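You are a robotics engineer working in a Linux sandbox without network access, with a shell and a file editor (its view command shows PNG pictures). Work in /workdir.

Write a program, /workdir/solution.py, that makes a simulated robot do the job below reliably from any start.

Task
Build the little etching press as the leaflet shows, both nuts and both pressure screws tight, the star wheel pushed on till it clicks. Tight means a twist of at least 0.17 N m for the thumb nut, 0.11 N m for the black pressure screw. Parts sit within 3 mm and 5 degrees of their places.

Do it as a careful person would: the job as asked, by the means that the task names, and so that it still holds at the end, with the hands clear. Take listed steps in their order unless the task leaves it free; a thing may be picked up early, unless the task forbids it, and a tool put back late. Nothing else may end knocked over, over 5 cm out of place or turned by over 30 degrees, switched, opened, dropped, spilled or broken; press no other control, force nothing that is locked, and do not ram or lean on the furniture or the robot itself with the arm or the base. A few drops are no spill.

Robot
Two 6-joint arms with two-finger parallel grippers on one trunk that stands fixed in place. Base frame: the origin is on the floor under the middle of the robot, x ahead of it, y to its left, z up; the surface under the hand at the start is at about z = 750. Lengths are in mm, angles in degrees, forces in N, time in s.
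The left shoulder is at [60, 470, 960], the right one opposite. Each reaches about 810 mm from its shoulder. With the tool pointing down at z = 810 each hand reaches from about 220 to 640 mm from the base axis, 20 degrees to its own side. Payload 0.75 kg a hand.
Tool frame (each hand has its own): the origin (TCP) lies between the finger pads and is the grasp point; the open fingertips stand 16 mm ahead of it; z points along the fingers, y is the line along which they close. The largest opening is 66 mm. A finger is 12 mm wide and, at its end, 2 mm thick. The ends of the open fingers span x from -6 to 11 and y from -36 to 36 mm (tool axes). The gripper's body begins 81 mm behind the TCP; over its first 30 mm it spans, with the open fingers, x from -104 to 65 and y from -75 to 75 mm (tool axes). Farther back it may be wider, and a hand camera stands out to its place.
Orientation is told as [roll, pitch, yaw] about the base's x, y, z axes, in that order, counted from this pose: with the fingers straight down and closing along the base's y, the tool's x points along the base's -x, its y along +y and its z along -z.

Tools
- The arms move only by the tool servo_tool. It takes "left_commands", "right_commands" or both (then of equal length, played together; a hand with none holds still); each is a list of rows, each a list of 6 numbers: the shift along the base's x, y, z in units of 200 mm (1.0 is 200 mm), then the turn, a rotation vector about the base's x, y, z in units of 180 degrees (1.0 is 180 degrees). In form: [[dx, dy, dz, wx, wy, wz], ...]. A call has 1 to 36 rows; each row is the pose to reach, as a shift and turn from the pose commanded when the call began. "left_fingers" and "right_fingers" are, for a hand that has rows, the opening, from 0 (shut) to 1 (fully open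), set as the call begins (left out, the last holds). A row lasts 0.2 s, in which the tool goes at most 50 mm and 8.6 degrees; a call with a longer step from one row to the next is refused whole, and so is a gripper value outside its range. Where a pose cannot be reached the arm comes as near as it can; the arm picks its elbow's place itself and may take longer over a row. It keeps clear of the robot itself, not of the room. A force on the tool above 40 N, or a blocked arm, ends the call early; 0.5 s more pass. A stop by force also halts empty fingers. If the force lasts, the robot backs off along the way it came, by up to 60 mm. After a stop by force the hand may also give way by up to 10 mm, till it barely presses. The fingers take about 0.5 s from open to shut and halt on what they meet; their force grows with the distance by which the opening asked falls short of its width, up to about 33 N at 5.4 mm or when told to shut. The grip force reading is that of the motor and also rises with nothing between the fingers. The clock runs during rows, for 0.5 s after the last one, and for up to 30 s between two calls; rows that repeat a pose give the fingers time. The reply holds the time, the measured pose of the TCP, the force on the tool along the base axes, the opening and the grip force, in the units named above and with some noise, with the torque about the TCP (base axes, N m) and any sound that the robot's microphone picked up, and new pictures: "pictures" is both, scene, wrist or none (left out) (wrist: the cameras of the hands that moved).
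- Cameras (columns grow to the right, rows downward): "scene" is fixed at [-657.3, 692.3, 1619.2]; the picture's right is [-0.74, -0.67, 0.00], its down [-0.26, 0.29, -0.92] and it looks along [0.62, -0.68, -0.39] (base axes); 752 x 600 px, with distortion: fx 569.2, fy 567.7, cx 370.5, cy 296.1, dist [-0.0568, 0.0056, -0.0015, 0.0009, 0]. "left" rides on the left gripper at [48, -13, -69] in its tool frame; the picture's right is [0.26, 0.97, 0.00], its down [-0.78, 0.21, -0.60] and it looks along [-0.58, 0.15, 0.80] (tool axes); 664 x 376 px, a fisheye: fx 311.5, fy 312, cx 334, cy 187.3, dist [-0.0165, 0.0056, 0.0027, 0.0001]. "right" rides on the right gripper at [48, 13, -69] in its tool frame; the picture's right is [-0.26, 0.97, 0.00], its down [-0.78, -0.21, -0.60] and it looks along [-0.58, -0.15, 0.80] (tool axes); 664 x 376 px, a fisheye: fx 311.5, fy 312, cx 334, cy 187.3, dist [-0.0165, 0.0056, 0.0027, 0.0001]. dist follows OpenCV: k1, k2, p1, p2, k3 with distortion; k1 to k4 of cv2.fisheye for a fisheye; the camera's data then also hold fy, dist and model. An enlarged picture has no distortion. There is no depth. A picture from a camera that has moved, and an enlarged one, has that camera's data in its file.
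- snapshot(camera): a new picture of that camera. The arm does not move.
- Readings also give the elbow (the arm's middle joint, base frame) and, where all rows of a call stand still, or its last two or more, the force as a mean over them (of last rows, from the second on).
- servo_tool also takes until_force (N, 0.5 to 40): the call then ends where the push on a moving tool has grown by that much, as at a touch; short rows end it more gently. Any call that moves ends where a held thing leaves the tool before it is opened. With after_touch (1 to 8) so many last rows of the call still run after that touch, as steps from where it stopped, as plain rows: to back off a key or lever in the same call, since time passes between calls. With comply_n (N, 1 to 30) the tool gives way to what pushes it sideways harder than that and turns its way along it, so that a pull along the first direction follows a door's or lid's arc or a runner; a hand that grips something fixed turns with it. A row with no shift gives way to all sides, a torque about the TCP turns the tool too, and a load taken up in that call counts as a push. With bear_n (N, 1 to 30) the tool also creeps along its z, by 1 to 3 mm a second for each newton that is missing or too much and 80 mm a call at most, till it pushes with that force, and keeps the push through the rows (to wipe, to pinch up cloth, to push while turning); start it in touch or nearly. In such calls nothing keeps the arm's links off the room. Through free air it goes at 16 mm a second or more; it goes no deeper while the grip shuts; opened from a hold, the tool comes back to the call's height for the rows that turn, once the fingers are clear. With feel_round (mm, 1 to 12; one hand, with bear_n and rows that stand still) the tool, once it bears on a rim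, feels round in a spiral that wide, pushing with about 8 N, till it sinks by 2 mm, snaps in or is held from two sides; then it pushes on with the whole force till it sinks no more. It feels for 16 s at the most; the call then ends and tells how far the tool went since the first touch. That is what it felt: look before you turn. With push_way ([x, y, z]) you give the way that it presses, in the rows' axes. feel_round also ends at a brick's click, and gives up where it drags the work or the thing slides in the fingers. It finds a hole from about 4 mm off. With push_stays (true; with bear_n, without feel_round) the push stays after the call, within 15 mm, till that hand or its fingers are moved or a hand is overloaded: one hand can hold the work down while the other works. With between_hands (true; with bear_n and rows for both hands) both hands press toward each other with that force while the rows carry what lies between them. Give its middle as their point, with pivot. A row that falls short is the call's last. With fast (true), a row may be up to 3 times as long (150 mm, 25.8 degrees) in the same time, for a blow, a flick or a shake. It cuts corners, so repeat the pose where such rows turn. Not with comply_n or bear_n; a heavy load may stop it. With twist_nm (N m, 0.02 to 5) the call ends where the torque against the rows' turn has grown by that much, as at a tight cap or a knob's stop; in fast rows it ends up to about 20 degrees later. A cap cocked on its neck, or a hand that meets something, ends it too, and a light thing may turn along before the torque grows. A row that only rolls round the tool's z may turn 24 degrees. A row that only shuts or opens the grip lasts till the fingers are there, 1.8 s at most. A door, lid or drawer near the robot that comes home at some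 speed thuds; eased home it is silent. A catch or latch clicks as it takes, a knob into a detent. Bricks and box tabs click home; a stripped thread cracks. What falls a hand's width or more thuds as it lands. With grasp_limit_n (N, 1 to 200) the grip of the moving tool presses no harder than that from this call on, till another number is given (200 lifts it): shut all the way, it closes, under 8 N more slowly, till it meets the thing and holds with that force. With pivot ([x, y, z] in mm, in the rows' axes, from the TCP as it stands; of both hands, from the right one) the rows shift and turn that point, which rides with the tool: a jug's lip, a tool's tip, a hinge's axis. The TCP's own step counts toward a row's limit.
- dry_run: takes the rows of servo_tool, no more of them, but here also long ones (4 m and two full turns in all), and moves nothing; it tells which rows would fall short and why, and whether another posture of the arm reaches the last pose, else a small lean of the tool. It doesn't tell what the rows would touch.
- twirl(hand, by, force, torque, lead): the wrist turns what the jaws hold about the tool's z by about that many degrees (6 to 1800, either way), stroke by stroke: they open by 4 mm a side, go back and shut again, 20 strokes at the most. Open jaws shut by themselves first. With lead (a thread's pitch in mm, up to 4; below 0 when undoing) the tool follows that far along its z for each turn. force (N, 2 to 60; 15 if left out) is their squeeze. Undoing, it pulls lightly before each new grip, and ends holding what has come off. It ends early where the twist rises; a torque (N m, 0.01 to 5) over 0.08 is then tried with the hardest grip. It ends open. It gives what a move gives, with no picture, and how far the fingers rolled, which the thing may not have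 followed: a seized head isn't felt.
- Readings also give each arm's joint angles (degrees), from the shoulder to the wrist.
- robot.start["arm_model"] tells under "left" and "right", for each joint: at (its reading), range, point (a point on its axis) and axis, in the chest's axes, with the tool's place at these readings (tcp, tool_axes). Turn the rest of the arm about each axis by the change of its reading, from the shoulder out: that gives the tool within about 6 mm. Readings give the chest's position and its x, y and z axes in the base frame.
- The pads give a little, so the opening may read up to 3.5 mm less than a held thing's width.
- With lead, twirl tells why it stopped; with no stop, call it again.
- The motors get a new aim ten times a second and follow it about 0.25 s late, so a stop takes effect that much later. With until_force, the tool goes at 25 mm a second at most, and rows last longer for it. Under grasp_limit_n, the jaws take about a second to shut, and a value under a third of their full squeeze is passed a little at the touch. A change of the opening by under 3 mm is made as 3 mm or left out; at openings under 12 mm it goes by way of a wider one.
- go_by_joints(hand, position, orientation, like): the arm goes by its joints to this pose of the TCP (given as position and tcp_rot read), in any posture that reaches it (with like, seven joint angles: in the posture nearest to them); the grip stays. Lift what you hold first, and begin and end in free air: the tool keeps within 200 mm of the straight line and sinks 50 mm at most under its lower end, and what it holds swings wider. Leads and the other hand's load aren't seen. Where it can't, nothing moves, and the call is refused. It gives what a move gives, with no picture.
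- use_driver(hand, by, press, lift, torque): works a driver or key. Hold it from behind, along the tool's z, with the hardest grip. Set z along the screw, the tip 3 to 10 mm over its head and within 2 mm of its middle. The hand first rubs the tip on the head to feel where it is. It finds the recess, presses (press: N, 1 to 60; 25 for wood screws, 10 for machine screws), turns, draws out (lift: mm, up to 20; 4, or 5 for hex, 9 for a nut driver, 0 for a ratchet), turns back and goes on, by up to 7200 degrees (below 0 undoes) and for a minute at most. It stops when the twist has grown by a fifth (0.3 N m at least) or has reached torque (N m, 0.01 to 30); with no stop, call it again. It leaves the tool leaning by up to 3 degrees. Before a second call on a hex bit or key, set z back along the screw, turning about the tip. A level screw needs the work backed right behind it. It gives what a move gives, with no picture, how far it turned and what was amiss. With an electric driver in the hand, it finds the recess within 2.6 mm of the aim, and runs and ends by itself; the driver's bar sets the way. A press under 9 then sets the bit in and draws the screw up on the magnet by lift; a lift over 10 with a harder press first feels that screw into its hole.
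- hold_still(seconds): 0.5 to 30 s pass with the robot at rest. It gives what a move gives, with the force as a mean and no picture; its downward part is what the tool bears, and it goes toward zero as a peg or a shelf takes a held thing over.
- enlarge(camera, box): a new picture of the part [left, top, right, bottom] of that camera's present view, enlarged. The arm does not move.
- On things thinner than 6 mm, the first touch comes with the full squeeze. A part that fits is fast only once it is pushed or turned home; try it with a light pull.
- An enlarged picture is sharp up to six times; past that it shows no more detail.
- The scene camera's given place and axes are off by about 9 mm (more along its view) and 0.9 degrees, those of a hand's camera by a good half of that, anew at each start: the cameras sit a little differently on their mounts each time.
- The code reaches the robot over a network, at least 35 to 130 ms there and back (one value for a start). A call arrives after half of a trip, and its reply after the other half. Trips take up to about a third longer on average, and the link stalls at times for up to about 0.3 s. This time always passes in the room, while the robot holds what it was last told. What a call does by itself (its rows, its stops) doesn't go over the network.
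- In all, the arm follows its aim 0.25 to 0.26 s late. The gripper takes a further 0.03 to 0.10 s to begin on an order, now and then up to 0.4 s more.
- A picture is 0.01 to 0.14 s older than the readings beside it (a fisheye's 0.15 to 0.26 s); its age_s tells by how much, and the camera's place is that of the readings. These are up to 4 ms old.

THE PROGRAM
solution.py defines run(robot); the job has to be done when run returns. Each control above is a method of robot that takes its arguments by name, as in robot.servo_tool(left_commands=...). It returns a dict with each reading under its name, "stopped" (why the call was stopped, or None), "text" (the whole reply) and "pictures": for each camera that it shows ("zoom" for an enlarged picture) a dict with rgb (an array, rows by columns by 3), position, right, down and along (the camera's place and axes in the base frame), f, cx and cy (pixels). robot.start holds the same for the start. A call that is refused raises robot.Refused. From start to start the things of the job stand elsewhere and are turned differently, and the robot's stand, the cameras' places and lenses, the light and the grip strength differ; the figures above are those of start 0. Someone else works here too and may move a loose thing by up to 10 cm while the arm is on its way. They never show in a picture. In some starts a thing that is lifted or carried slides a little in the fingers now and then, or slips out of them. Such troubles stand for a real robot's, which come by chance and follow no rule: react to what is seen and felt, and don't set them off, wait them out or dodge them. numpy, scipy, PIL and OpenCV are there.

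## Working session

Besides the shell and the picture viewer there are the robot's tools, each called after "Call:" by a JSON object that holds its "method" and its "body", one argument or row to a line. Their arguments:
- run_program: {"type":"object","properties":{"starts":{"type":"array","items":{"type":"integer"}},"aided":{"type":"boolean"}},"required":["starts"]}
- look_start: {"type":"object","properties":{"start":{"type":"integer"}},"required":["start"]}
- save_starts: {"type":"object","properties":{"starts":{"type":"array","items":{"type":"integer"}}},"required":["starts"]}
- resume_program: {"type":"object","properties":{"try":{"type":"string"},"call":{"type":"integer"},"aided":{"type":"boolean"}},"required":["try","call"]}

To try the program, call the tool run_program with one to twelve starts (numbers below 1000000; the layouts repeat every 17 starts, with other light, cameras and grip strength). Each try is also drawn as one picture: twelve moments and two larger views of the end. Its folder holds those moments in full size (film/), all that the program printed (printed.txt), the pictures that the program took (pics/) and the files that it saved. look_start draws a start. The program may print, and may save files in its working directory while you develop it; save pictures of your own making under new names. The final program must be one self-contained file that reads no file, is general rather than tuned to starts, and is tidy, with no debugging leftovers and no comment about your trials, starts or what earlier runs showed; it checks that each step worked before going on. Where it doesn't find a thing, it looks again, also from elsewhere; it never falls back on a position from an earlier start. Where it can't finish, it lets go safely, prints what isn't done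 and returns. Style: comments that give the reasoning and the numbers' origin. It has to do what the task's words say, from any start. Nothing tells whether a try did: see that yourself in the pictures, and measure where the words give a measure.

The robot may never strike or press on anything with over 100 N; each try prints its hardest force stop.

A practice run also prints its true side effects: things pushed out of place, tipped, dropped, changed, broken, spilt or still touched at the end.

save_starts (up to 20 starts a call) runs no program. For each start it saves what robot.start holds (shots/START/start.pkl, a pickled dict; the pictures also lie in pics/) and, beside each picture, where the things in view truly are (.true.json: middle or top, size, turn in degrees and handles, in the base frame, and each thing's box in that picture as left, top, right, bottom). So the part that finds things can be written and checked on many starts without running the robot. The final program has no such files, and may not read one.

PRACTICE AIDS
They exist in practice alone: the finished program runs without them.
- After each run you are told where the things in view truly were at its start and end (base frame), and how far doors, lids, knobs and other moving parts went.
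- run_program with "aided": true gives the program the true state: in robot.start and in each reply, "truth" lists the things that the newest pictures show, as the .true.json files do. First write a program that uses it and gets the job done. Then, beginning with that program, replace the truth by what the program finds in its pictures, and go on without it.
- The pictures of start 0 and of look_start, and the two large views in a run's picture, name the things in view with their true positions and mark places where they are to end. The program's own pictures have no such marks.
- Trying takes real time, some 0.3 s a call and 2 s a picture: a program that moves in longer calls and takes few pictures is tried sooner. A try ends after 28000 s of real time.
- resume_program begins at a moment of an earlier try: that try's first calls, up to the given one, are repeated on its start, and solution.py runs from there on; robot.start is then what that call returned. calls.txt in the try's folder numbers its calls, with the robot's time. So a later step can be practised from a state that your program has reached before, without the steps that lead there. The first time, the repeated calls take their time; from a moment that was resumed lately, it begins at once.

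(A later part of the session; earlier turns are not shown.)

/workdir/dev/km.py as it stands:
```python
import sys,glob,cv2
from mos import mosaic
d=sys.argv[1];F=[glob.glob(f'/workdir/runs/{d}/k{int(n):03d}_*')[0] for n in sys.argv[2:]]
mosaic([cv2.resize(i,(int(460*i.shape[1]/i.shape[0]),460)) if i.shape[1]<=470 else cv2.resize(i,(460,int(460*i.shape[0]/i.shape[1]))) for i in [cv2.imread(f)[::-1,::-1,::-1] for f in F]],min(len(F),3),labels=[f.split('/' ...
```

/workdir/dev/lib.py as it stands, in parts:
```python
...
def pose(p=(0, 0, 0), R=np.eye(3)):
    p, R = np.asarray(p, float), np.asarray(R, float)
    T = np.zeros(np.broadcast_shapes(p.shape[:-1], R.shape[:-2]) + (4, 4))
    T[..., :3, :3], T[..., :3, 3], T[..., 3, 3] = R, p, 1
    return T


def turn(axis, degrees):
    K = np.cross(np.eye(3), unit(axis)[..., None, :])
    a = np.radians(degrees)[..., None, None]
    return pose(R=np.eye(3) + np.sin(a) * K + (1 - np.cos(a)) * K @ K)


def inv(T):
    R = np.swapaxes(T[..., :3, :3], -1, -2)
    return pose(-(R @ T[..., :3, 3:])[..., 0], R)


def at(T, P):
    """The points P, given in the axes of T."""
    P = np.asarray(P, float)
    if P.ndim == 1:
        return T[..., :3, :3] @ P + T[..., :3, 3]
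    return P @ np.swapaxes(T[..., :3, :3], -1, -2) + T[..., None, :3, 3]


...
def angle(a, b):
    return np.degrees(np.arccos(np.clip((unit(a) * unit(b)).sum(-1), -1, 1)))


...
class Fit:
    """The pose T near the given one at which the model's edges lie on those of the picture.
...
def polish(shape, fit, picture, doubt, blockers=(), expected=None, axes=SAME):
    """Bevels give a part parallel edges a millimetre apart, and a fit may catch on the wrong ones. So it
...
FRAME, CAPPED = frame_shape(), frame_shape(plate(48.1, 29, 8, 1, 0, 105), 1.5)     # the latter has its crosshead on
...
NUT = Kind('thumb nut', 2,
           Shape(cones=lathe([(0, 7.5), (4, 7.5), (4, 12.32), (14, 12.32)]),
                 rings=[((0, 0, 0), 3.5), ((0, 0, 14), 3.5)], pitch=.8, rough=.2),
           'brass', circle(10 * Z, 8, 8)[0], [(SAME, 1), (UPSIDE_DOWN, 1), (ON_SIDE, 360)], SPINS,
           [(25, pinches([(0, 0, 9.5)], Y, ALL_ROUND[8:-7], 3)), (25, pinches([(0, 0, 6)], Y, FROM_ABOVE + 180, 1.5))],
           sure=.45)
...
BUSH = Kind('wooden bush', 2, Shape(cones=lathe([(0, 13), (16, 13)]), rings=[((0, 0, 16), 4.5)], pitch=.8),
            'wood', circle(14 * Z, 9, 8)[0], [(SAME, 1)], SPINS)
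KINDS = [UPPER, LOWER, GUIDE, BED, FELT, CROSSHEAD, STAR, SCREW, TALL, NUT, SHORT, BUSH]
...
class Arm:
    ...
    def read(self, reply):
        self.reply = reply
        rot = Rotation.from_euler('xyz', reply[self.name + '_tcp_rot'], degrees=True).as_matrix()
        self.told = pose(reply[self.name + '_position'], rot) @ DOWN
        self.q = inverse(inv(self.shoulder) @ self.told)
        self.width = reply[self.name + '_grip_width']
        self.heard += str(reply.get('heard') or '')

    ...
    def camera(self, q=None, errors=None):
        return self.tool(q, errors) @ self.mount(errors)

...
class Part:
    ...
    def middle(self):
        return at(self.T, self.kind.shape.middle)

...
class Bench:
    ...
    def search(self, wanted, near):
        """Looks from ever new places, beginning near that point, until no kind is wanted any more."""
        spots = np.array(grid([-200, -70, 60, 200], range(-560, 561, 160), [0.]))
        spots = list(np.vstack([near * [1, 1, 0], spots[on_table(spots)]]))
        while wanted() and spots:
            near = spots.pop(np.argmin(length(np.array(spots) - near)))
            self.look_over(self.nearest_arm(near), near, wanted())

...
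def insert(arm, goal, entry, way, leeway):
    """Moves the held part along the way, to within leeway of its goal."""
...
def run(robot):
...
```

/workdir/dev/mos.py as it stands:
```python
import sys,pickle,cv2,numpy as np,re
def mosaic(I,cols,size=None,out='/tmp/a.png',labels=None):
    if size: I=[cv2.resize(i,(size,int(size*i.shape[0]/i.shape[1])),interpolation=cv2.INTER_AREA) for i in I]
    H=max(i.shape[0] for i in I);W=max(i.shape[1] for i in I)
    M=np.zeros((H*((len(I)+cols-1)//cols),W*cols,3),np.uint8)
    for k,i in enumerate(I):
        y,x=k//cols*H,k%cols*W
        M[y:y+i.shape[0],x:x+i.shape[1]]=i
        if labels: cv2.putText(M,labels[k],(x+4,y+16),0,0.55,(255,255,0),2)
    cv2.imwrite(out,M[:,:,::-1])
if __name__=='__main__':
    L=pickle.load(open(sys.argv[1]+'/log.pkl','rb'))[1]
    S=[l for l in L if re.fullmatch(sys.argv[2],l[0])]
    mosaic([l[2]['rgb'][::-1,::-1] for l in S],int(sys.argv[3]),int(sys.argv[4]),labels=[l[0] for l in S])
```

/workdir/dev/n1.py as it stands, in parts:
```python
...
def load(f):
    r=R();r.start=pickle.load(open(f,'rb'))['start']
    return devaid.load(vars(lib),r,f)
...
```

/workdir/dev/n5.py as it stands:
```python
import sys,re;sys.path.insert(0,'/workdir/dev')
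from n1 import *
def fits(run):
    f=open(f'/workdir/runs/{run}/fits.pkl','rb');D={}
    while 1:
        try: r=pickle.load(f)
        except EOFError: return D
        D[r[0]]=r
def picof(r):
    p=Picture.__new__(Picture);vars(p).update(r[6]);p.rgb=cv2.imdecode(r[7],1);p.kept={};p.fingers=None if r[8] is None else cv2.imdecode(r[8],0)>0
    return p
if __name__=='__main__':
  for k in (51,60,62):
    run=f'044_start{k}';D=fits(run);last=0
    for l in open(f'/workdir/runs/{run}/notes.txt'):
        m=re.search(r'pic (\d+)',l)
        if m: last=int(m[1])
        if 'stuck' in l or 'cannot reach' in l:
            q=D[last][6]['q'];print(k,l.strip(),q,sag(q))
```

View /tmp/a.png

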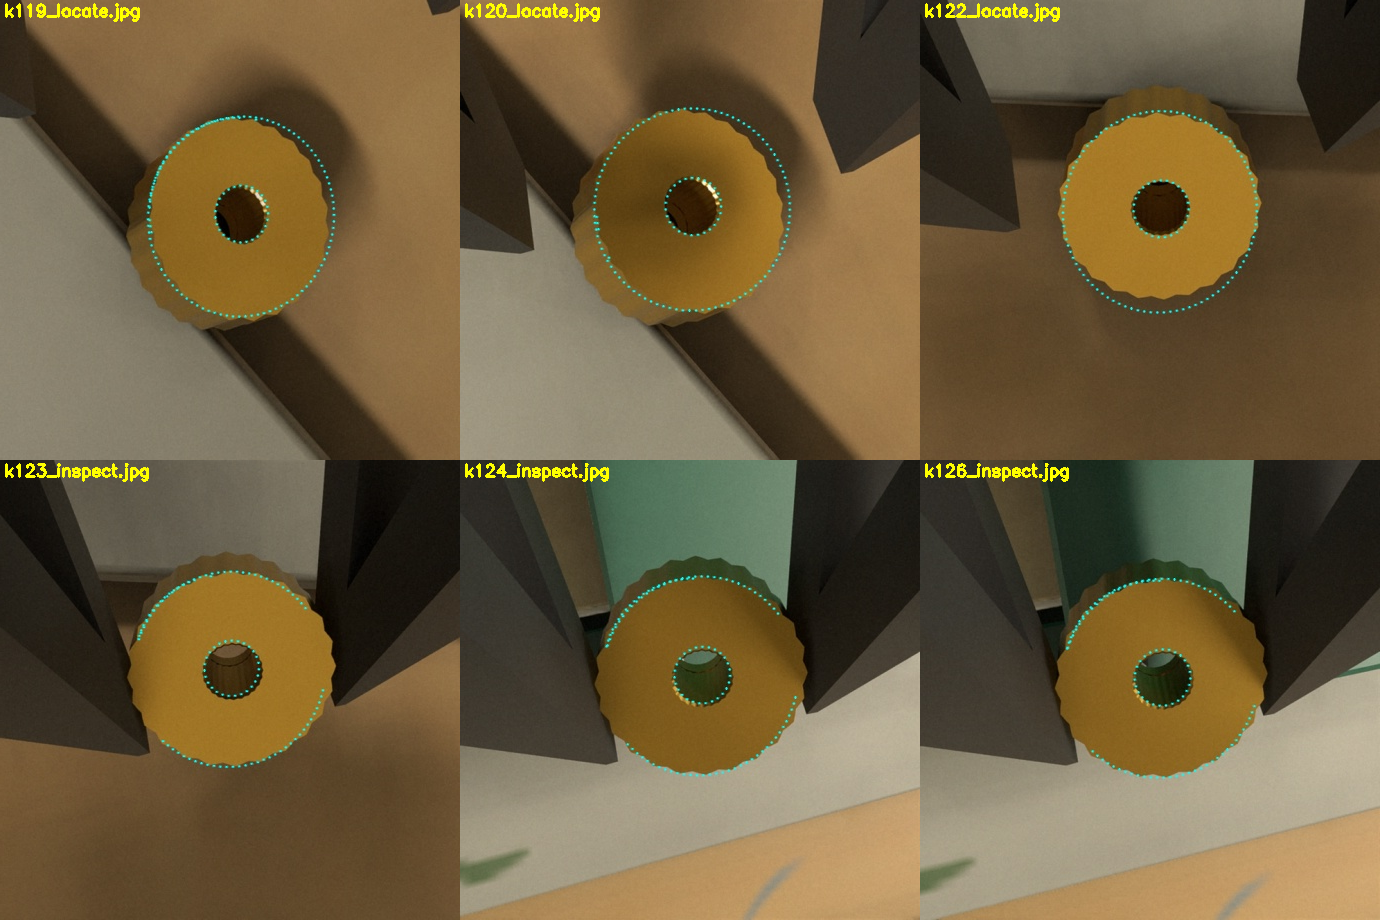

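```bash
cd /workdir/dev; cat > n9.py <<'E'
from n5 import *
import time
SH={k.name:k.shape for k in KINDS};SH.update(FRAME=FRAME,CAPPED=CAPPED)
np.set_printoptions(precision=1)
def go(run,only=None):
    D=fits(run);L=open(f'/workdir/runs/{run}/notes.txt').read().split('\n');stroke=False
    for i,l in enumerate(L):
        if 'STROKE' in l: stroke=True
        if 'SAVED' in l or 'take' in l: stroke=False
        m=re.search(r'(locate|inspect) thumb nut .*TRUE \[(.*?)\] yaw \S+ tilt (\d+)',l)
        if not m or stroke: continue
        t=np.array(m[2].split(),float);t=t+.5*np.sign(t)
        r=D[int(re.search(r'pic (\d+)',L[i+1])[1])];p=picof(r);bl=[(SH[s],T) for s,T in r[5]];s=NUT.shape
        T0=r[4];f0=Fit(s,T0,p,[.2]*6,1,bl);t0=time.time()
        dd=[4,4,4,8,8,8];F=[]
        eye=at(inv(T0),p.camera[:3,3]);face=pose((14 if eye[2]>7 else 0)*Z)
        for h in range(0,360,60):
            for a in (12,26):
                T=T0@face@turn(at(turn(Z,h),X),a)@inv(face);F.append(Fit(s,T,p,dd,2,bl))
        F.append(f0)
        f=max(F,key=lambda f:f.evidence);f=polish(s,f,p,dd,bl,f.T)
        g=lambda f:'%.2f %3d %s tilt %2d'%(f.score,f.evidence,at(f.T,s.middle)-t,angle(f.T[:3,2],Z))
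        print(run[-2:],r[0],m[1][:3],'true',m[3],'|',g(f0),'|',g(f),'view',int(angle(eye-7*Z,Z)),'%.1f'%(time.time()-t0))
for k in (75,84,81,79,77): go(f'047_start{k}')
E
python n9.py
```

```text
75 119 loc true 24 | 0.54  28 [-0.3 -1.5 -3.2] tilt  2 | 0.79  77 [0.2 1.3 0.5] tilt 24 view 5 0.3
75 120 loc true 24 | 0.46  16 [-0.7 -1.6 -3.5] tilt  2 | 0.77  72 [-0.   1.3  0.6] tilt 24 view 4 0.3
75 121 loc true 24 | 0.46  18 [-0.  -2.4 -3.3] tilt  3 | 0.81  79 [-0.1  1.3  0.6] tilt 24 view 5 0.2
75 122 loc true 24 | 0.45  14 [ 0.2 -2.4 -3.5] tilt  3 | 0.82  79 [0.1 1.2 0.6] tilt 24 view 3 0.2
75 123 ins true 24 | 0.59  25 [-0.6 -0.1 -6.7] tilt  8 | 0.82  56 [-0.1  1.4 -1.1] tilt 24 view 8 0.1
75 124 ins true 18 | 0.59  26 [ 1.3  0.7 -5.5] tilt  1 | 0.82  57 [-0.7  1.  -0.1] tilt 18 view 8 0.2
75 126 ins true 15 | 0.65  32 [ 1.7  1.4 -5.4] tilt  0 | 0.82  53 [-0.5  1.3  0. ] tilt 15 view 8 0.2
75 128 loc true 90 | 0.26  -4 [15.7 -3.6  0.8] tilt  1 | 0.37   8 [ 19.1  -0.1 -10.9] tilt  4 view 12 0.5
75 129 loc true 90 | 0.23 -11 [16.4  0.8  3.3] tilt  4 | 0.24  -8 [16.2  3.   1.3] tilt 18 view 32 0.3
75 130 loc true 90 | 0.25  -7 [16.3 -7.7  4.1] tilt  3 | 0.36   9 [ 17.7 -12.2   7. ] tilt 37 view 46 0.5
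75 131 loc true 0 | 0.76  56 [ 0.7  0.6 -0.6] tilt  1 | 0.76  58 [ 0.6  0.5 -0.6] tilt  2 view 6 0.2
75 132 loc true 0 | 0.78  46 [ 0.9  0.7 -0.4] tilt  1 | 0.79  58 [ 0.5  1.2 -0.1] tilt  5 view 4 0.2
75 133 ins true 0 | 0.81  39 [ 0.8  0.5 -1.4] tilt  2 | 0.80  45 [ 1.4  0.4 -0.9] tilt  7 view 6 0.1
75 134 ins true 2 | 0.80  42 [-0.8  1.   0.7] tilt  2 | 0.80  44 [-1.   1.2  0.8] tilt  4 view 8 0.2
75 136 ins true 0 | 0.81  43 [-1.1  0.5  0.2] tilt  0 | 0.80  45 [-1.3  0.7  0.1] tilt  2 view 8 0.1
75 138 loc true 0 | 0.82  50 [-1.1  0.6  0.5] tilt  0 | 0.82  62 [-1.2  0.1  0.8] tilt  5 view 4 0.2
84 136 loc true 0 | 0.71  63 [0.1 0.3 0.1] tilt  1 | 0.72  64 [-0.1  0.5 -0. ] tilt  0 view 19 0.2
84 137 loc true 0 | 0.75  62 [ 0.3  0.5 -0. ] tilt  0 | 0.76  65 [0.2 0.6 0.2] tilt  0 view 14 0.2
84 138 ins true 0 | 0.81  45 [ 0.2  0.3 -0.7] tilt  2 | 0.81  46 [ 0.5 -0.1 -0.6] tilt  6 view 8 0.1
84 139 ins true 2 | 0.81  47 [-1.   1.3 -0.6] tilt  1 | 0.82  47 [-1.   1.3 -0.6] tilt  1 view 9 0.2
84 141 ins true 2 | 0.80  45 [-1.1  1.3 -0.5] tilt  1 | 0.80  48 [-1.3  1.3 -0.3] tilt  0 view 9 0.2
84 143 ins true 2 | 0.79  45 [-0.4  0.9 -1. ] tilt  0 | 0.80  46 [-0.4  0.9 -1. ] tilt  1 view 9 0.2
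84 145 loc true 0 | 0.82  78 [-0.3  0.2  0.4] tilt  0 | 0.82  78 [-0.3  0.2  0.4] tilt  0 view 16 0.2
84 192 loc true 23 | 0.60  36 [-1.4  0.8  4.7] tilt  7 | 0.61  37 [-1.1  0.9  5.1] tilt  9 view 5 0.2
84 193 loc true 23 | 0.58  32 [-1.2  0.7  3.5] tilt  6 | 0.59  36 [-0.  -0.2  3. ] tilt 23 view 6 0.2
84 194 ins true 23 | 0.62  27 [-1.2 -1.1  2.2] tilt 13 | 0.62  29 [-1.1  0.5  2.3] tilt 10 view 8 0.2
84 195 ins true 34 | 0.64  29 [2.2 0.2 1.2] tilt  1 | 0.65  31 [ 0.7 -0.1  1.7] tilt 15 view 8 0.2
84 196 ins true 35 | 0.63  28 [ 1.8 -0.   1.9] tilt  1 | 0.65  32 [ 0.3 -0.4  2.4] tilt 16 view 8 0.2
84 197 loc true 0 | 0.17 -13 [ 6.3  6.3 -1.3] tilt  0 | 0.22  -9 [ 5.3  6.4 -1.3] tilt  9 view 5 0.3
84 198 loc true 0 | 0.76  71 [ 0.2 -0.3 -0.1] tilt  0 | 0.77  72 [ 0.2 -0.3 -0. ] tilt  0 view 16 0.3
84 199 loc true 0 | 0.78  57 [-0.  -0.1 -0.5] tilt  1 | 0.78  58 [-0.3 -0.  -0.6] tilt  3 view 5 0.3
84 200 loc true 0 | 0.77  54 [ 0.   0.  -0.4] tilt  1 | 0.77  57 [-0.3 -0.5 -0.3] tilt  5 view 6 0.3
84 201 ins true 1 | 0.80  43 [-0.2  0.3 -1. ] tilt  2 | 0.81  46 [-0.6  0.  -0.8] tilt  5 view 9 0.2
84 202 ins true 2 | 0.80  42 [-0.2 -0.1 -0.7] tilt  0 | 0.80  42 [-0.2 -0.1 -0.7] tilt  0 view 9 0.1
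84 204 ins true 1 | 0.79  40 [ 0.1  0.1 -0.7] tilt  1 | 0.80  44 [-0.4 -0.4 -0.3] tilt  8 view 9 0.2
84 206 ins true 1 | 0.79  38 [ 0.3 -0.8 -0.9] tilt  0 | 0.80  44 [-0.1 -1.3 -0.7] tilt  6 view 8 0.3
84 208 loc true 0 | 0.79  57 [ 0.6  0.3 -0.3] tilt  1 | 0.80  58 [-0.4  0.5 -0.2] tilt  9 view 6 0.3
81 124 loc true 24 | 0.43  16 [1.1 0.4 2. ] tilt  7 | 0.49  23 [ 1.  -0.7  0.8] tilt 14 view 11 0.2
81 125 loc true 24 | 0.46  21 [1.2 0.1 0.4] tilt  8 | 0.49  22 [ 2.4 -0.8 -0.9] tilt 19 view 14 0.3
81 126 loc true 24 | 0.61  39 [ 0.5 -1.6 -2.3] tilt  5 | 0.77  72 [ 1.3 -0.2  1.7] tilt 24 view 6 0.3
81 127 loc true 0 | 0.75  68 [ 0.6 -0.2  0.5] tilt  0 | 0.75  69 [ 0.6 -0.3  0.4] tilt  1 view 19 0.3
81 128 loc true 0 | 0.77  69 [0.8 0.1 0.5] tilt  0 | 0.77  70 [0.8 0.1 0.6] tilt  0 view 15 0.2
81 129 ins true 0 | 0.77  42 [0.7 0.1 0.6] tilt  1 | 0.76  42 [ 1.3 -0.5 -0.1] tilt  7 view 12 0.2
81 130 ins true 2 | 0.81  45 [-0.9  0.9 -0.3] tilt  0 | 0.80  47 [-1.1  1.  -0.3] tilt  2 view 12 0.2
81 132 ins true 0 | 0.80  45 [-1.   0.4  0.2] tilt  0 | 0.81  46 [-0.9  0.4  0.3] tilt  1 view 12 0.2
81 134 loc true 0 | 0.82  78 [-1.   0.4  0.4] tilt  0 | 0.82  79 [-1.1  0.4  0.4] tilt  0 view 17 0.2
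81 159 loc true 24 | 0.77  72 [ 0.9 -0.4  2.1] tilt 23 | 0.79  75 [ 1.1 -0.3  2.6] tilt 24 view 29 0.3
81 160 loc true 24 | 0.82  79 [ 0.7 -0.4  1.8] tilt 24 | 0.82  79 [ 0.7 -0.3  2.1] tilt 24 view 20 0.2
81 161 loc true 24 | 0.80  73 [ 0.4 -0.4  2.1] tilt 24 | 0.80  75 [ 0.4 -0.4  2.1] tilt 24 view 15 0.1
81 162 ins true 24 | 0.77  42 [ 1.  -0.2  0.8] tilt 23 | 0.78  43 [ 1.  -0.2  0.7] tilt 23 view 11 0.2
81 163 ins true 4 | 0.80  44 [-0.7 -0.2 -0.9] tilt  1 | 0.80  46 [-1.4 -0.1 -1.1] tilt  6 view 10 0.3
81 165 ins true 0 | 0.79  43 [-0.3 -0.7 -0.4] tilt  3 | 0.80  46 [-0.6 -0.8 -0.3] tilt  6 view 7 0.3
81 167 loc true 0 | 0.79  74 [ 0.2 -0.9  0.4] tilt  0 | 0.80  76 [ 0.3 -0.7 -0. ] tilt  1 view 16 0.2
79 119 loc true 0 | 0.64  58 [0.3 1.4 1.2] tilt  0 | 0.64  58 [0.3 1.4 1.2] tilt  0 view 61 0.3
79 120 loc true 0 | 0.59  51 [0.3 1.7 1.3] tilt  0 | 0.69  71 [0.3 2.4 2.2] tilt 23 view 68 0.3
79 121 loc true 0 | 0.70  68 [0.3 1.3 1.3] tilt  0 | 0.70  68 [0.2 1.4 1.4] tilt  0 view 61 0.2
79 122 loc true 0 | 0.64  60 [0.2 1.4 1.4] tilt  0 | 0.69  70 [ 0.1  3.  -0.5] tilt 25 view 67 0.3
79 123 ins true 0 | 0.92  79 [0.3 0.4 0.1] tilt  0 | 0.92  79 [0.3 0.4 0.1] tilt  0 view 72 0.1
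79 124 ins true 1 | 0.92  79 [-0.3  0.5 -0.4] tilt  0 | 0.92  80 [-0.3  0.5 -0.4] tilt  0 view 72 0.2
79 126 ins true 1 | 0.92  79 [-0.2  0.8 -0.4] tilt  0 | 0.92  79 [-0.2  0.8 -0.4] tilt  0 view 72 0.2
79 128 loc true 0 | 0.88 100 [-0.9 -0.3  0.3] tilt  0 | 0.88 101 [-0.9 -0.3  0.2] tilt  0 view 65 0.2
79 144 loc true 0 | 0.83  76 [ 1.8 -0.2  1.4] tilt  0 | 0.84  76 [ 1.8 -0.3  1.5] tilt  0 view 60 0.2
79 145 loc true 0 | 0.85  76 [ 2.1 -0.2  1.3] tilt  0 | 0.85  76 [ 2.1 -0.2  1.3] tilt  0 view 67 0.2
79 146 loc true 0 | 0.77  73 [0.5 0.1 2.4] tilt  0 | 0.78  74 [0.5 0.1 2.4] tilt  0 view 19 0.2
79 147 loc true 0 | 0.77  72 [ 0.5 -0.1  1.9] tilt  0 | 0.78  73 [ 0.5 -0.1  1.9] tilt  0 view 25 0.2
79 148 ins true 1 | 0.77  52 [ 0.6 -0.2  0.9] tilt  1 | 0.78  54 [ 0.7 -0.2  0.8] tilt  1 view 29 0.2
79 149 ins true 1 | 0.83  59 [-0.1  1.   0.2] tilt  0 | 0.83  59 [-0.1  1.   0.2] tilt  1 view 29 0.1
79 150 ins true 1 | 0.82  57 [ 0.2  0.6 -0.4] tilt  0 | 0.82  58 [ 0.1  0.6 -0.4] tilt  0 view 29 0.1
79 151 loc true 0 | 0.78  73 [0.4 0.5 0.7] tilt  0 | 0.78  74 [0.4 0.6 0.8] tilt  0 view 23 0.3
79 152 loc true 0 | 0.81  77 [0.2 1.  0.4] tilt  0 | 0.81  78 [0.2 1.  0.3] tilt  0 view 18 0.2
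79 153 loc true 0 | 0.81  78 [-0.1  1.   0.7] tilt  0 | 0.81  78 [-0.1  1.1  0.7] tilt  0 view 24 0.2
79 154 ins true 1 | 0.85  57 [0.  0.5 0.1] tilt  1 | 0.85  57 [0.  0.5 0.1] tilt  1 view 29 0.1
79 155 ins true 1 | 0.77  49 [-0.3 -0.4  0.4] tilt  0 | 0.77  50 [-0.3 -0.4  0.4] tilt  0 view 29 0.3
79 157 ins true 1 | 0.74  46 [ 0.3 -0.5  0.4] tilt  0 | 0.74  46 [ 0.3 -0.5  0.4] tilt  0 view 28 0.3
79 159 loc true 0 | 0.76  71 [-0.2 -1.   1.1] tilt  0 | 0.77  72 [-0.2 -1.   1.1] tilt  0 view 22 0.4
77 143 loc true 0 | 0.77  62 [0.7 0.4 0.4] tilt  0 | 0.78  63 [0.7 0.4 0.4] tilt  0 view 12 0.2
77 144 loc true 0 | 0.77  70 [0.6 0.2 0.7] tilt  0 | 0.78  71 [0.6 0.3 0.8] tilt  0 view 16 0.3
77 145 ins true 1 | 0.80  53 [ 0.2  0.1 -0. ] tilt  0 | 0.80  53 [ 0.2  0.1 -0. ] tilt  0 view 21 0.1
77 146 ins true 1 | 0.83  56 [-0.2  0.4  0.8] tilt  0 | 0.83  56 [-0.2  0.4  0.8] tilt  0 view 21 0.2
77 148 ins true 1 | 0.81  54 [-0.2  0.5 -0. ] tilt  0 | 0.81  55 [-0.2  0.5 -0.1] tilt  0 view 21 0.2
77 150 loc true 0 | 0.77  70 [-0.2  0.5  0.7] tilt  0 | 0.78  71 [-0.2  0.5  0.7] tilt  1 view 15 0.3
77 179 loc true 90 | 0.83  82 [ 0.3 -0.4  2.2] tilt 90 | 0.83  83 [ 0.3 -0.5  2.3] tilt 91 view 41 0.2
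77 180 loc true 90 | 0.81  79 [ 0.3 -0.   1.9] tilt 90 | 0.81  79 [0.3 0.2 1.7] tilt 90 view 34 0.2
77 181 ins true 90 | 0.84  54 [ 0.3  0.5 -0.1] tilt 90 | 0.84  54 [ 0.4  0.5 -0.1] tilt 90 view 30 0.1
77 182 ins true 1 | 0.84  54 [ 0.2 -0.3 -0.1] tilt  0 | 0.84  54 [ 0.1 -0.3 -0.1] tilt  0 view 29 0.2
77 184 ins true 0 | 0.75  45 [ 0.2 -0.9  0.4] tilt  0 | 0.75  45 [ 0.2 -0.9  0.4] tilt  0 view 29 0.3
77 186 loc true 0 | 0.82  81 [-0.2 -1.2  0.7] tilt  0 | 0.82  81 [-0.2 -1.3  0.8] tilt  0 view 36 0.2
```

```bash
cd /workdir/dev; python km.py 047_start84 192 193 195 && cp /tmp/a.png /tmp/b1.png; python km.py 047_start81 124 125 126 && cp /tmp/a.png /tmp/b2.png; python km.py 047_start79 119 120 122; python -c "
import cv2,numpy as np
I=[cv2.imread(f) for f in ('/tmp/b1.png','/tmp/b2.png','/tmp/a.png')];cv2.imwrite('/tmp/a.png',cv2.resize(np.vstack(I),None,fx=.8,fy=.8,interpolation=cv2.INTER_AREA))"
```

```text
(no output)
```

View /tmp/a.png

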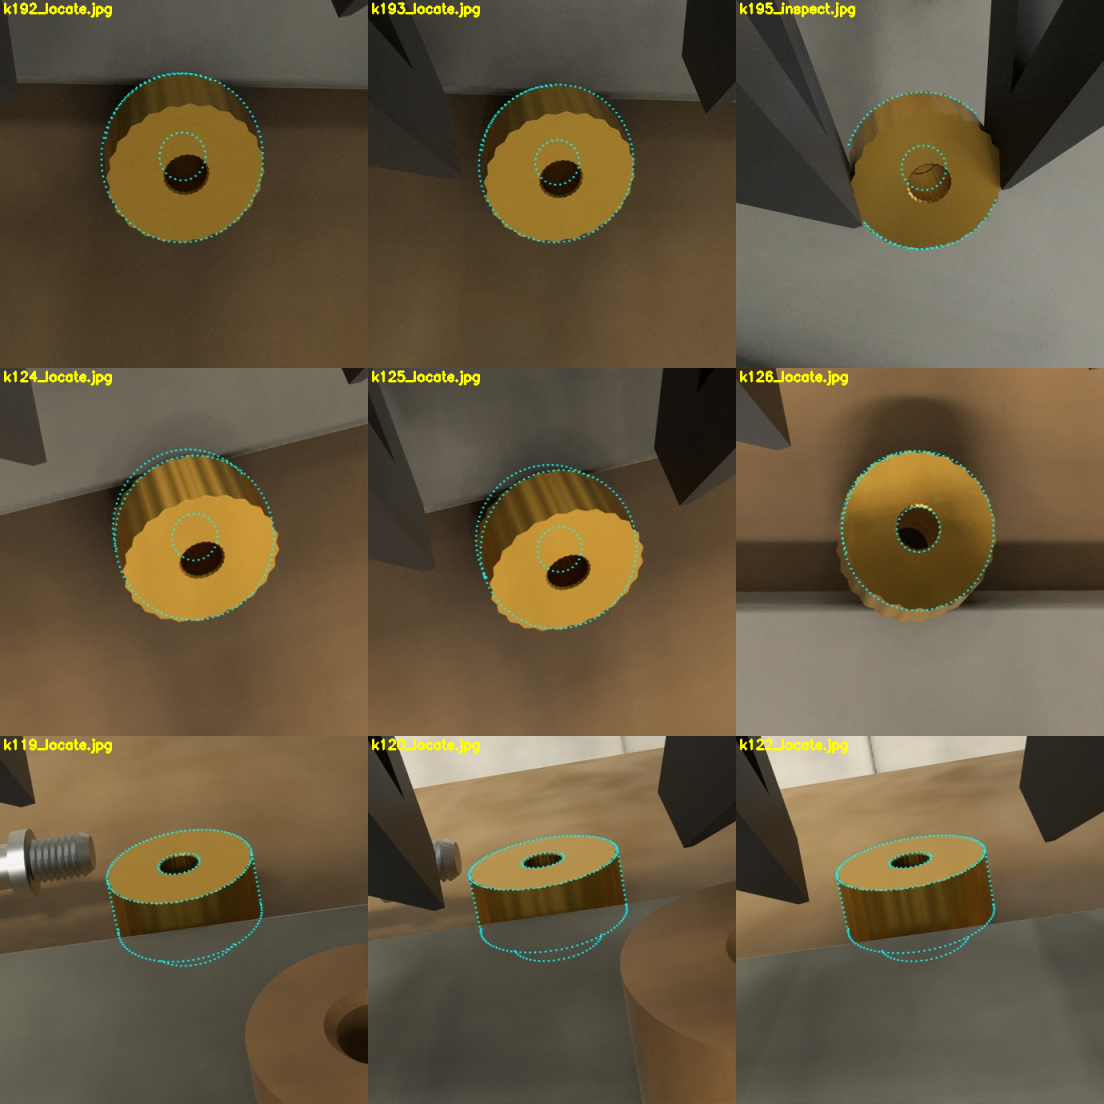

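```bash
cd /workdir/runs; python - <<'E'
import sys;sys.path.insert(0,'/workdir/dev')
from n1 import *
import glob
for f in sorted(glob.glob('/workdir/runs/047_start*/s0.pkl')):
    b=load(f);k=int(f.split('start')[1].split('/')[0])
    print(k,k%17,len(b.parts),[p.middle().astype(int).tolist() for p in b.parts if p.kind is BUSH],[(p.kind.name[:6],p.middle().astype(int).tolist(),round(p.fit.score,2)) for p in b.parts if p.fit.score<.6])
E
sed -n '604,618p;722,733p' 047_start79/notes.txt | grep -v " pic " | cut -c1-170; echo; sed -n '1118,1134p' 047_start76/notes.txt | grep -v " pic "| cut -c1-200; sed -n 1135p 047_start76/notes.txt | cut -c1-500
```

```text
68 0 18 [[-5, -374, 1], [-80, -374, 1]] []
70 2 18 [[-80, -375, 2], [-5, -374, 2]] []
71 3 17 [[-80, -375, 1], [-4, -374, 2]] []
74 6 18 [[-79, -374, 2], [-5, -375, 1]] [('wooden', [-5, -375, 1], np.float64(0.6))]
75 7 18 [[-5, -374, 1], [-80, -374, 0]] []
76 8 18 [[-79, -375, 1], [-5, -375, 2]] []
77 9 18 [[-79, -374, 2], [-4, -374, 1]] []
78 10 18 [[-5, -375, 0], [-80, -373, 1]] []
79 11 18 [[-79, -375, 2], [-4, -374, 1]] []
80 12 19 [[-79, -375, 1], [-5, -374, 2]] []
81 13 18 [[-4, -374, 1], [-79, -375, 1]] [('thumb ', [-179, -433, -8], np.float64(0.49))]
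84 16 18 [[-5, -374, 1], [-79, -375, 2]] []
126| plan thumb nut [ -56.14 -432.96   -6.77] take [inf  0.] finish [0.   0.77] direct [ inf 2.53] best [ inf 2.53]
126| take right thumb nut lean 44.94 t 813.7
127|   locate thumb nut [0.64, 0.64, 0.64, 0.64] 0.37 216 moved [-1.07  0.87 -0.54  0.21  0.12  0.  ] at [ -57.19 -432.11   -7.3 ] TRUE [ -57 -433   -8] yaw 173.0 tilt 0
127|   near 20 [ 0.89  0.01  0.25  0.27 -0.08  0.09]
127|   locate thumb nut [0.59, 0.59, 0.59, 0.59] 0.22 222 moved [ 0.    0.27  0.08  0.01  0.01 -0.  ] at [ -57.19 -431.85   -7.22] TRUE [ -57 -433   -8] yaw 173.0 tilt 0
127|   near 7 [ 0.93 -0.49 -4.56 -0.48 -0.25 -0.11]
127|   at [  0.6   -0.33 -10.64  -1.5   -0.19  -0.31]
127|   at [  0.54   0.01 -10.54  -1.23   0.1   -0.19]
127|   at [  0.41   0.34 -10.4   -0.94   0.19  -0.13]
127|   at [  0.26   0.66 -10.    -1.03  -0.     0.03]
127|   at [ 0.08  0.52 -9.91 -1.31  0.31 -0.21]
127|   at [ 0.11  0.73 -9.96 -1.15  0.2  -0.13]
127| TROUBLE the fingers do not get to their place
136|   near 20 [ 0.29  0.45 -1.2  -0.06 -0.01 -0.24]
137|   locate thumb nut [0.86, 0.86, 0.86, 0.86] 0.67 172 moved [ 0.31  0.06 -0.16 -0.15  0.15 -0.  ] at [ -55.42 -433.67   -7.23] TRUE [ -57 -433   -8] yaw 173.0 tilt 0
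137|   near 7 [ 0.28  1.92 -4.39  0.41 -0.09  0.19]
137|   at [  0.02   1.83 -10.72   1.25   0.64   0.15]
137|   at [  0.09   1.83 -10.65   1.25   0.64   0.15]
137|   at [  0.14   1.76 -10.43   1.24   0.54   0.16]
137|   at [  0.19   1.67 -10.34   1.22   0.65   0.23]
137|   at [  0.17   1.57 -10.31   1.32   0.64   0.22]
137|   at [  0.11   1.6  -10.25   1.22   0.65   0.23]
137| TROUBLE the fingers do not get to their place

158|     in -0.54 [-0.08 -0.7   0.2 ] [-0.3   0.11 -0.12] [-18.7   3.6   1.1]
158|     rocked 16 2.5 -2.46  19.5 [-15.4   3.3  -3. ]
158|     in -2.46 [-0.9  -0.49 -0.1 ] [-0.22  0.1  -0.13] [-1.4  2.6  2.2]
158|   inspect star wheel 3 0.86 266 slid [ 1.12 -0.63 -1.91 -2.22 -0.9   5.46] w 19.5 at [-65.74  -2.05  69.82] TRUE [-66  -2  70] yaw 86.0 tilt 90
158|     in -0.47 [-0.57 -0.9  -0.02] [ 0.14 -0.29 -0.05] [-7.5 -4.1 -3.8]
158|     in -0.47 [ 0.13 -0.43  0.15] [ 0.05 -0.2  -0.14] [-13.3  -4.8  -5.8]
158|     rocked 16 4 -2.5  19.5 [-12.6  -2.2  -5.7]
158|     in -2.5 [-0.51  0.33  0.4 ] [-0.14 -0.02  0.1 ] [-1.9  4.6  3.2]
158|   inspect star wheel 3 0.88 263 slid [ 0.49 -0.27 -0.36 -1.2   0.06  1.79] w 19.5 at [-63.87  -1.39  69.85] TRUE [-65  -1  70] yaw 100.0 tilt 90
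158| hold 31 0.83 33.85
159| adrift True [-0.64 -0.47 -0.17 -0.1   0.99 -0.19]
159|     in -2.46 [ 0.04 -0.7   0.4 ] [ 0.21 -0.1   0.12] [-12.5  -3.   -5.6]
159|     in -2.46 [ 0.44 -0.46  0.59] [ 0.11 -0.02 -0.06] [-23.3  -6.8  -7.6]
159| TROUBLE the left arm was stopped: stopped in row 9 (left hand): the arm was blocked; the commanded pose is now the measured one
159|     in -2.07 [-0.17 -0.51 -0.6 ] [-0.06 -0.05  0.27] [ 0.4 -1.5  3.7]
159| dry run refuses [ 49.1   67.35   5.09  21.43  66.61 126.58] [  5.   -15.   110.     0.    80.   126.58] 18 right hand would fall short: row 1, 2, 3, 4 (row 1: the arm is stretched; short by 85.0 mm and 8.0 degrees; another posture of the arm reaches the last pose)
```

```bash
cd /workdir/runs; sed -n '300,423p' 047_start70/notes.txt | grep -v " pic \|   at \|near \|identify" | cut -c1-190 | head -70; echo; sed -n '446,474p' 047_start77/notes.txt | grep -v " pic "| cut -c1-190
```

```text
115|   shut 57.4 58.0 32.8 [ 0.08 -0.32  0.63 -0.18  0.07  0.06]
115|   lifted 26.0 [ 0.17 -0.41  0.42]
115|   inspect bed 3 0.79 416 slid [ 0.41 -0.13  0.19  0.14  0.14 -0.04] w 57.4 at [ 54.55 279.86  32.24] TRUE [ 54 281  34] yaw -90.0 tilt 0
115| put [inf, inf, inf, 0.0] True [-0.22 57.73 42.4 ] lean 0.15
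117|   inspect bed 94 0.62 406 slid [ 3.63 -0.42  0.04 -1.63  0.59  0.24] w 57.4 at [ -1.38  52.79 148.34] TRUE [ -1  56 149] yaw 90.0 tilt 1
117|   track [0.83, 0.82] 18 [-0.72 -0.23 -0.   -0.    0.01  0.6 ] TRUE none
117| put [inf, inf, inf, 0.0] True [-0.22 57.73 42.4 ] lean 1.63
119|   inspect bed 94 0.69 394 slid [ 3.68 -0.56  0.41 -1.74  0.14 -0.01] w 57.4 at [  0.04  54.4  143.19] TRUE [  0  61 144] yaw 90.0 tilt 2
119|   track [0.79, 0.8] 10 [-0.2  -0.05 -0.   -0.   -0.   -0.14] TRUE none
119| put [inf, inf, inf, 0.3] True [-0.22 57.73 42.4 ] lean 3.33
121|   inspect bed 94 0.71 371 slid [ 6.97  0.02 -0.07 -0.02 -0.03 -0.01] w 57.4 at [ -0.53  50.12 144.37] TRUE [  0  64 146] yaw 90.0 tilt 3
122|   track [0.77, 0.77] 10 [-0.21 -0.   -0.   -0.   -0.   -0.16] TRUE none
122| put [inf, inf, 0.0, 0.3] True [-0.22 45.73 42.4 ] lean 3.34
124|   inspect bed 94 0.73 358 slid [ 5.1  -0.02 -0.08 -0.04  0.03  0.01] w 57.4 at [ -1.55  41.46 145.8 ] TRUE [ -1  60 147] yaw 90.0 tilt 3
124|   track [0.81, 0.81] 6 [-0.46  0.06 -0.   -0.   -0.   -0.11] TRUE none
124| TROUBLE the bed keeps sliding in the fingers
124| put [inf, inf, 4.2, 3.6] True [-0.22 57.73 42.4 ] lean 3.39
126|   inspect bed 94 0.73 338 slid [ 4.98  0.07 -0.82  1.06  0.7  -0.42] w 57.4 at [  1.26  52.34 145.97] TRUE [  1  76 146] yaw 91.0 tilt 3
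126|   track [0.77, 0.77] 17 [-0.11 -0.1  -0.    0.   -0.   -0.13] TRUE none
126| put [inf, inf, 3.9, 3.1] True [-0.22 57.73 42.4 ] lean 2.7
126|   inspect bed 3 0.74 342 slid [ 0.61  0.38  0.54  0.28 -0.59  0.4 ] w 57.4 at [ -2.18  57.44 142.93] TRUE [ -1  82 145] yaw 90.0 tilt 2
126|   track [0.0, 0.0] 0 [-0.21 -0.27  0.    0.    0.    0.02] TRUE none
126|     in 93.0 [ 0.53 -0.71  2.87] [ 0.02 -0.6  -0.04] [-0.2 -0.4 -0.5]
126|     in 90.0 [ 0.36 -1.37  1.72] [-0.29 -0.12 -0.01] [ 1.1 -1.6  0. ]
126|     in 87.5 [ 0.61  0.39 -0.08] [0.1  0.19 0.11] [-0.7 -0.1 -0.5]
126|     in 77.0 [1.01 0.27 1.13] [ 0.02 -0.03  0.07] [ 0.8 -1.1  0.8]
126|     in 55.0 [ 0.3   0.35 -0.03] [ 0.15  0.14 -0.08] [-0.4  0.4 -0.5]
126|     in 33.0 [-0.19  0.01  0.39] [ 0.1   0.09 -0.15] [-0.2  0.9 -0.9]
126|     in 11.0 [-0.18 -0.45  2.14] [ 0.16 -0.04 -0.03] [ 0.5 -0.7 -0.2]
126|     in 0.3 [-0.36  0.01  0.61] [-0.01 -0.17 -0.06] [ 0.2 -0.8  0.4]
128|   inspect bed 94 0.74 325 slid [ 4.25 -0.09 -0.68  0.71  0.49 -0.39] w 57.4 at [-1.17 53.04 48.1 ] TRUE [-1 82 48] yaw 90.0 tilt 2
128|   track [0.67, 0.66] 234 [-0.44 -0.13  0.1  -0.02 -0.01 -0.13] TRUE none
129|   locate bed [0.22, 0.27, 0.45, 0.45] 0.13 454 moved [ 0.84 -3.55  0.18 -0.53 -1.87  3.35] at [-1.01 61.39 46.57] TRUE [ -1 119  31] yaw 90.0 tilt 19
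130|   locate bed [0.35, 0.43, 0.44, 0.46] 0.05 1022 moved [ 2.67 11.37  0.36 -4.23 -2.03 -1.11] at [-2.86 46.21 46.75] TRUE [ -1 119  31] yaw 90.0 tilt 19
131|   locate bed [0.41, 0.44, 0.6, 0.64] 0.02 965 moved [ 0.27 -4.92 -2.19 17.82  3.03  0.61] at [-0.77 64.01 44.02] TRUE [ -1 119  31] yaw 90.0 tilt 19
131|   seated 6.6 18.08
131| plan bed [-0.77 64.01 44.02] take [inf inf] finish [0.03 0.25] direct [inf inf] best [inf inf]
131| TROUBLE no grip gets the bed to its seat
141| adrift True [-0.37  1.24 -1.45  0.77  0.46 -1.06]
149|   adopt bed [  3.33 126.71   8.19] 0.68 628 []
149| plan bed [  3.33 126.71   8.19] take [0.07  inf] finish [0.03 0.25] direct [0.14  inf] best [0.14  inf]
149| take left bed lean 10.09 t 741.5
149|   locate bed [0.39, 0.46, 0.44, 0.47] 0.08 323 moved [0.48 1.06 6.63 0.91 1.46 4.29] at [  3.13 127.75  14.83] TRUE [ -1 119  31] yaw 90.0 tilt 19
150|   locate bed [0.37, 0.37, 0.39, 0.44] 0.07 326 moved [ 1.28  0.38  4.41  1.14 -0.28  4.27] at [  4.08 127.09  12.7 ] TRUE [ -1 119  31] yaw 90.0 tilt 19
150|   locate bed [0.4, 0.66, 0.69, 0.69] 0.04 754 moved [ -0.84  -0.53  10.75 -18.36  -2.58  -1.01] at [  1.14 127.39  18.55] TRUE [ -1 119  31] yaw 90.0 tilt 19
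150| TROUBLE the bed is not where it was
150| plan bed [  1.14 127.39  18.55] take [0.27  inf] finish [0.06 0.25] direct [0.33  inf] best [0.33  inf]
150| take left bed lean 14.32 t 755.8
151|   locate bed [0.52, 0.91, 0.91, 0.91] 0.87 494 moved [ -1.59 -10.91   8.22   0.47   9.19  -0.08] at [ -1.16 119.52  29.52] TRUE [ -1 119  31] yaw 90.0 tilt 19
151| TROUBLE the bed lies otherwise than was planned for
151| plan bed [ -1.16 119.52  29.52] take [0.35  inf] finish [0.06 0.25] direct [1.12  inf] best [1.12  inf]
151| take left bed lean 33.01 t 764.4
151|   locate bed [0.9, 0.9, 0.9, 0.9] 0.83 468 moved [-0.08 -1.03  0.1  -1.22  0.02 -0.01] at [ -1.24 118.65  29.91] TRUE [ -1 119  31] yaw 90.0 tilt 19
151|   locate bed [0.85, 0.85, 0.85, 0.85] 0.82 474 moved [-0.16  0.29  0.7   0.38 -0.15  0.08] at [ -1.42 119.13  30.48] TRUE [ -1 119  31] yaw 90.0 tilt 19
151|   shut 57.4 58.0 32.9 [ 0.21  0.08  0.3  -0.04  0.09  0.05]
151|   lifted 26.0 [0.73 0.37 0.82]
151|   inspect bed 3 0.85 423 slid [ 0.97 -0.26 -0.55  0.1   0.02  0.32] w 57.4 at [ -1.92 119.2   55.49] TRUE [ -2 119  56] yaw 89.0 tilt 18
151| put [inf, inf, inf, 0.1] True [-0.3  57.87 42.4 ] lean 14.93
152|   inspect bed 3 0.87 424 slid [ 0.15  0.15  0.06  0.09 -0.12  0.09] w 57.4 at [  0.16  57.03 146.19] TRUE [  0  56 146] yaw 90.0 tilt 0
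152|   track [0.69, 0.7] 18 [-0.06  0.12 -0.   -0.   -0.   -0.52] TRUE none
152|     in 93.0 [ 1.15 -0.27  2.27] [-0.24 -0.31  0.04] [0.3 0.  0.7]
152|     in 90.0 [ 1.07 -0.16  1.45] [-0.13 -0.31  0.16] [ 0.5  0.3 -0.1]
152|     in 87.5 [0.41 0.41 0.24] [-0.12 -0.31  0.19] [ 1.9 -0.1 -0.1]
152|     in 77.0 [-1.1  -0.07  0.57] [-0.12  0.07  0.25] [ 0.8 -0.5  0. ]
152|     in 55.0 [0.5  0.45 0.52] [-0.01  0.04 -0.02] [ 0.7 -0.7  0.3]
152|     in 33.0 [ 0.16 -1.13  0.2 ] [0.03 0.21 0.05] [ 1.1 -0.4  0.1]
152|     in 11.0 [-0.01 -0.19 -0.32] [ 0.37 -0.    0.02] [ 0.4 -0.9  0.4]
152|     in 0.3 [-0.44 -0.06 -0.37] [-0.33  0.05 -0.03] [ 0.  -1.3  0.3]
152|   inspect bed 3 0.85 453 slid [-10.7   -0.38   2.75  -0.39   0.26  -0.12] w 57.4 at [-0.89 46.06 46.47] TRUE [-1 57 47] yaw 90.0 tilt 0
152|   track [0.75, 0.75] 670 [-0.05 -0.06 -0.11  0.02 -0.04 -0.02] TRUE none

114|     in 0 [ 0.43 -0.29  0.38] [-0.   -0.17 -0.05] [ 3.  -1.1  1.5]
115|   track [0.81, 0.81] 324 [ 0.12 -0.05  0.31  0.01 -0.    0.  ] TRUE none
115|   locate felt [0.4, 0.22, 0.24, 0.23, 0.73] 0.6 229 moved [ 0.64 -1.61  0.07  0.01 -0.    0.82] at [ 1.2  -1.95 52.97] TRUE [ 1 -1 53] yaw -89.0 tilt 0
115|   gauge felt 1.08 -1.9 0.77
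116|   locate felt [0.35, 0.23, 0.23, 0.23, 0.66] 0.55 283 moved [-0.27  0.52 -0.05  0.02  0.    0.4 ] at [ 0.92 -1.43 52.85] TRUE [ 1 -1 53] yaw -89.0 tilt 0
116|   near 20 [ 1.26 -0.74 -2.88  0.45 -0.03  0.4 ]
117|   locate felt [0.41, 0.23, 0.23, 0.23, 0.8] 0.69 253 moved [ 0.34 -0.6   0.12  0.01 -0.   -0.38] at [ 1.27 -2.03 53.02] TRUE [ 1 -1 53] yaw -89.0 tilt 0
117|   near 7 [-0.3   0.04 -0.7   0.15  0.06 -0.33]
117|   at [ 0.    1.18  0.76 -0.09 -0.14  0.16]
117|   shut 57.8 54.0 13.4 [ 0.95  0.89  0.71 -0.06  0.06  0.06]
117| TROUBLE the fingers have not shut squarely on the part
117|   track [0.82, 0.82] 331 [-0.01 -0.31  0.32 -0.01 -0.01  0.04] TRUE none
118|   locate felt [0.42, 0.24, 0.25, 0.25, 0.79] 0.66 250 moved [ 0.25  0.17  0.19  0.01  0.   -0.45] at [ 1.4  -2.12 53.09] TRUE [ 1 -1 53] yaw -90.0 tilt 0
118|   gauge felt 1.4 -1.81 0.34
119|   locate felt [0.27, 0.16, 0.1, 0.1, 0.73] 0.57 500 moved [-0.03  0.41  0.07 -0.01  0.01  0.03] at [ 1.36 -1.7  52.97] TRUE [ 1 -1 53] yaw -90.0 tilt 0
119|   near 20 [-1.22 -0.04 -1.54 -0.22 -0.23  0.14]
121|   locate felt [0.3, 0.19, 0.12, 0.12, 0.77] 0.63 500 moved [-0.02  0.16  0.27 -0.    0.01 -0.04] at [ 1.34 -1.55 53.17] TRUE [ 1 -1 53] yaw -90.0 tilt 0
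121|   near 7 [-0.32  0.1  -0.49 -0.23 -0.25  0.12]
121|   at [ 0.64 -1.51  0.63  0.42  0.15 -0.07]
121|   shut 57.8 54.0 13.5 [ 0.65 -1.1   1.45  0.42  0.25 -0.07]
121| TROUBLE the fingers have not shut squarely on the part
```

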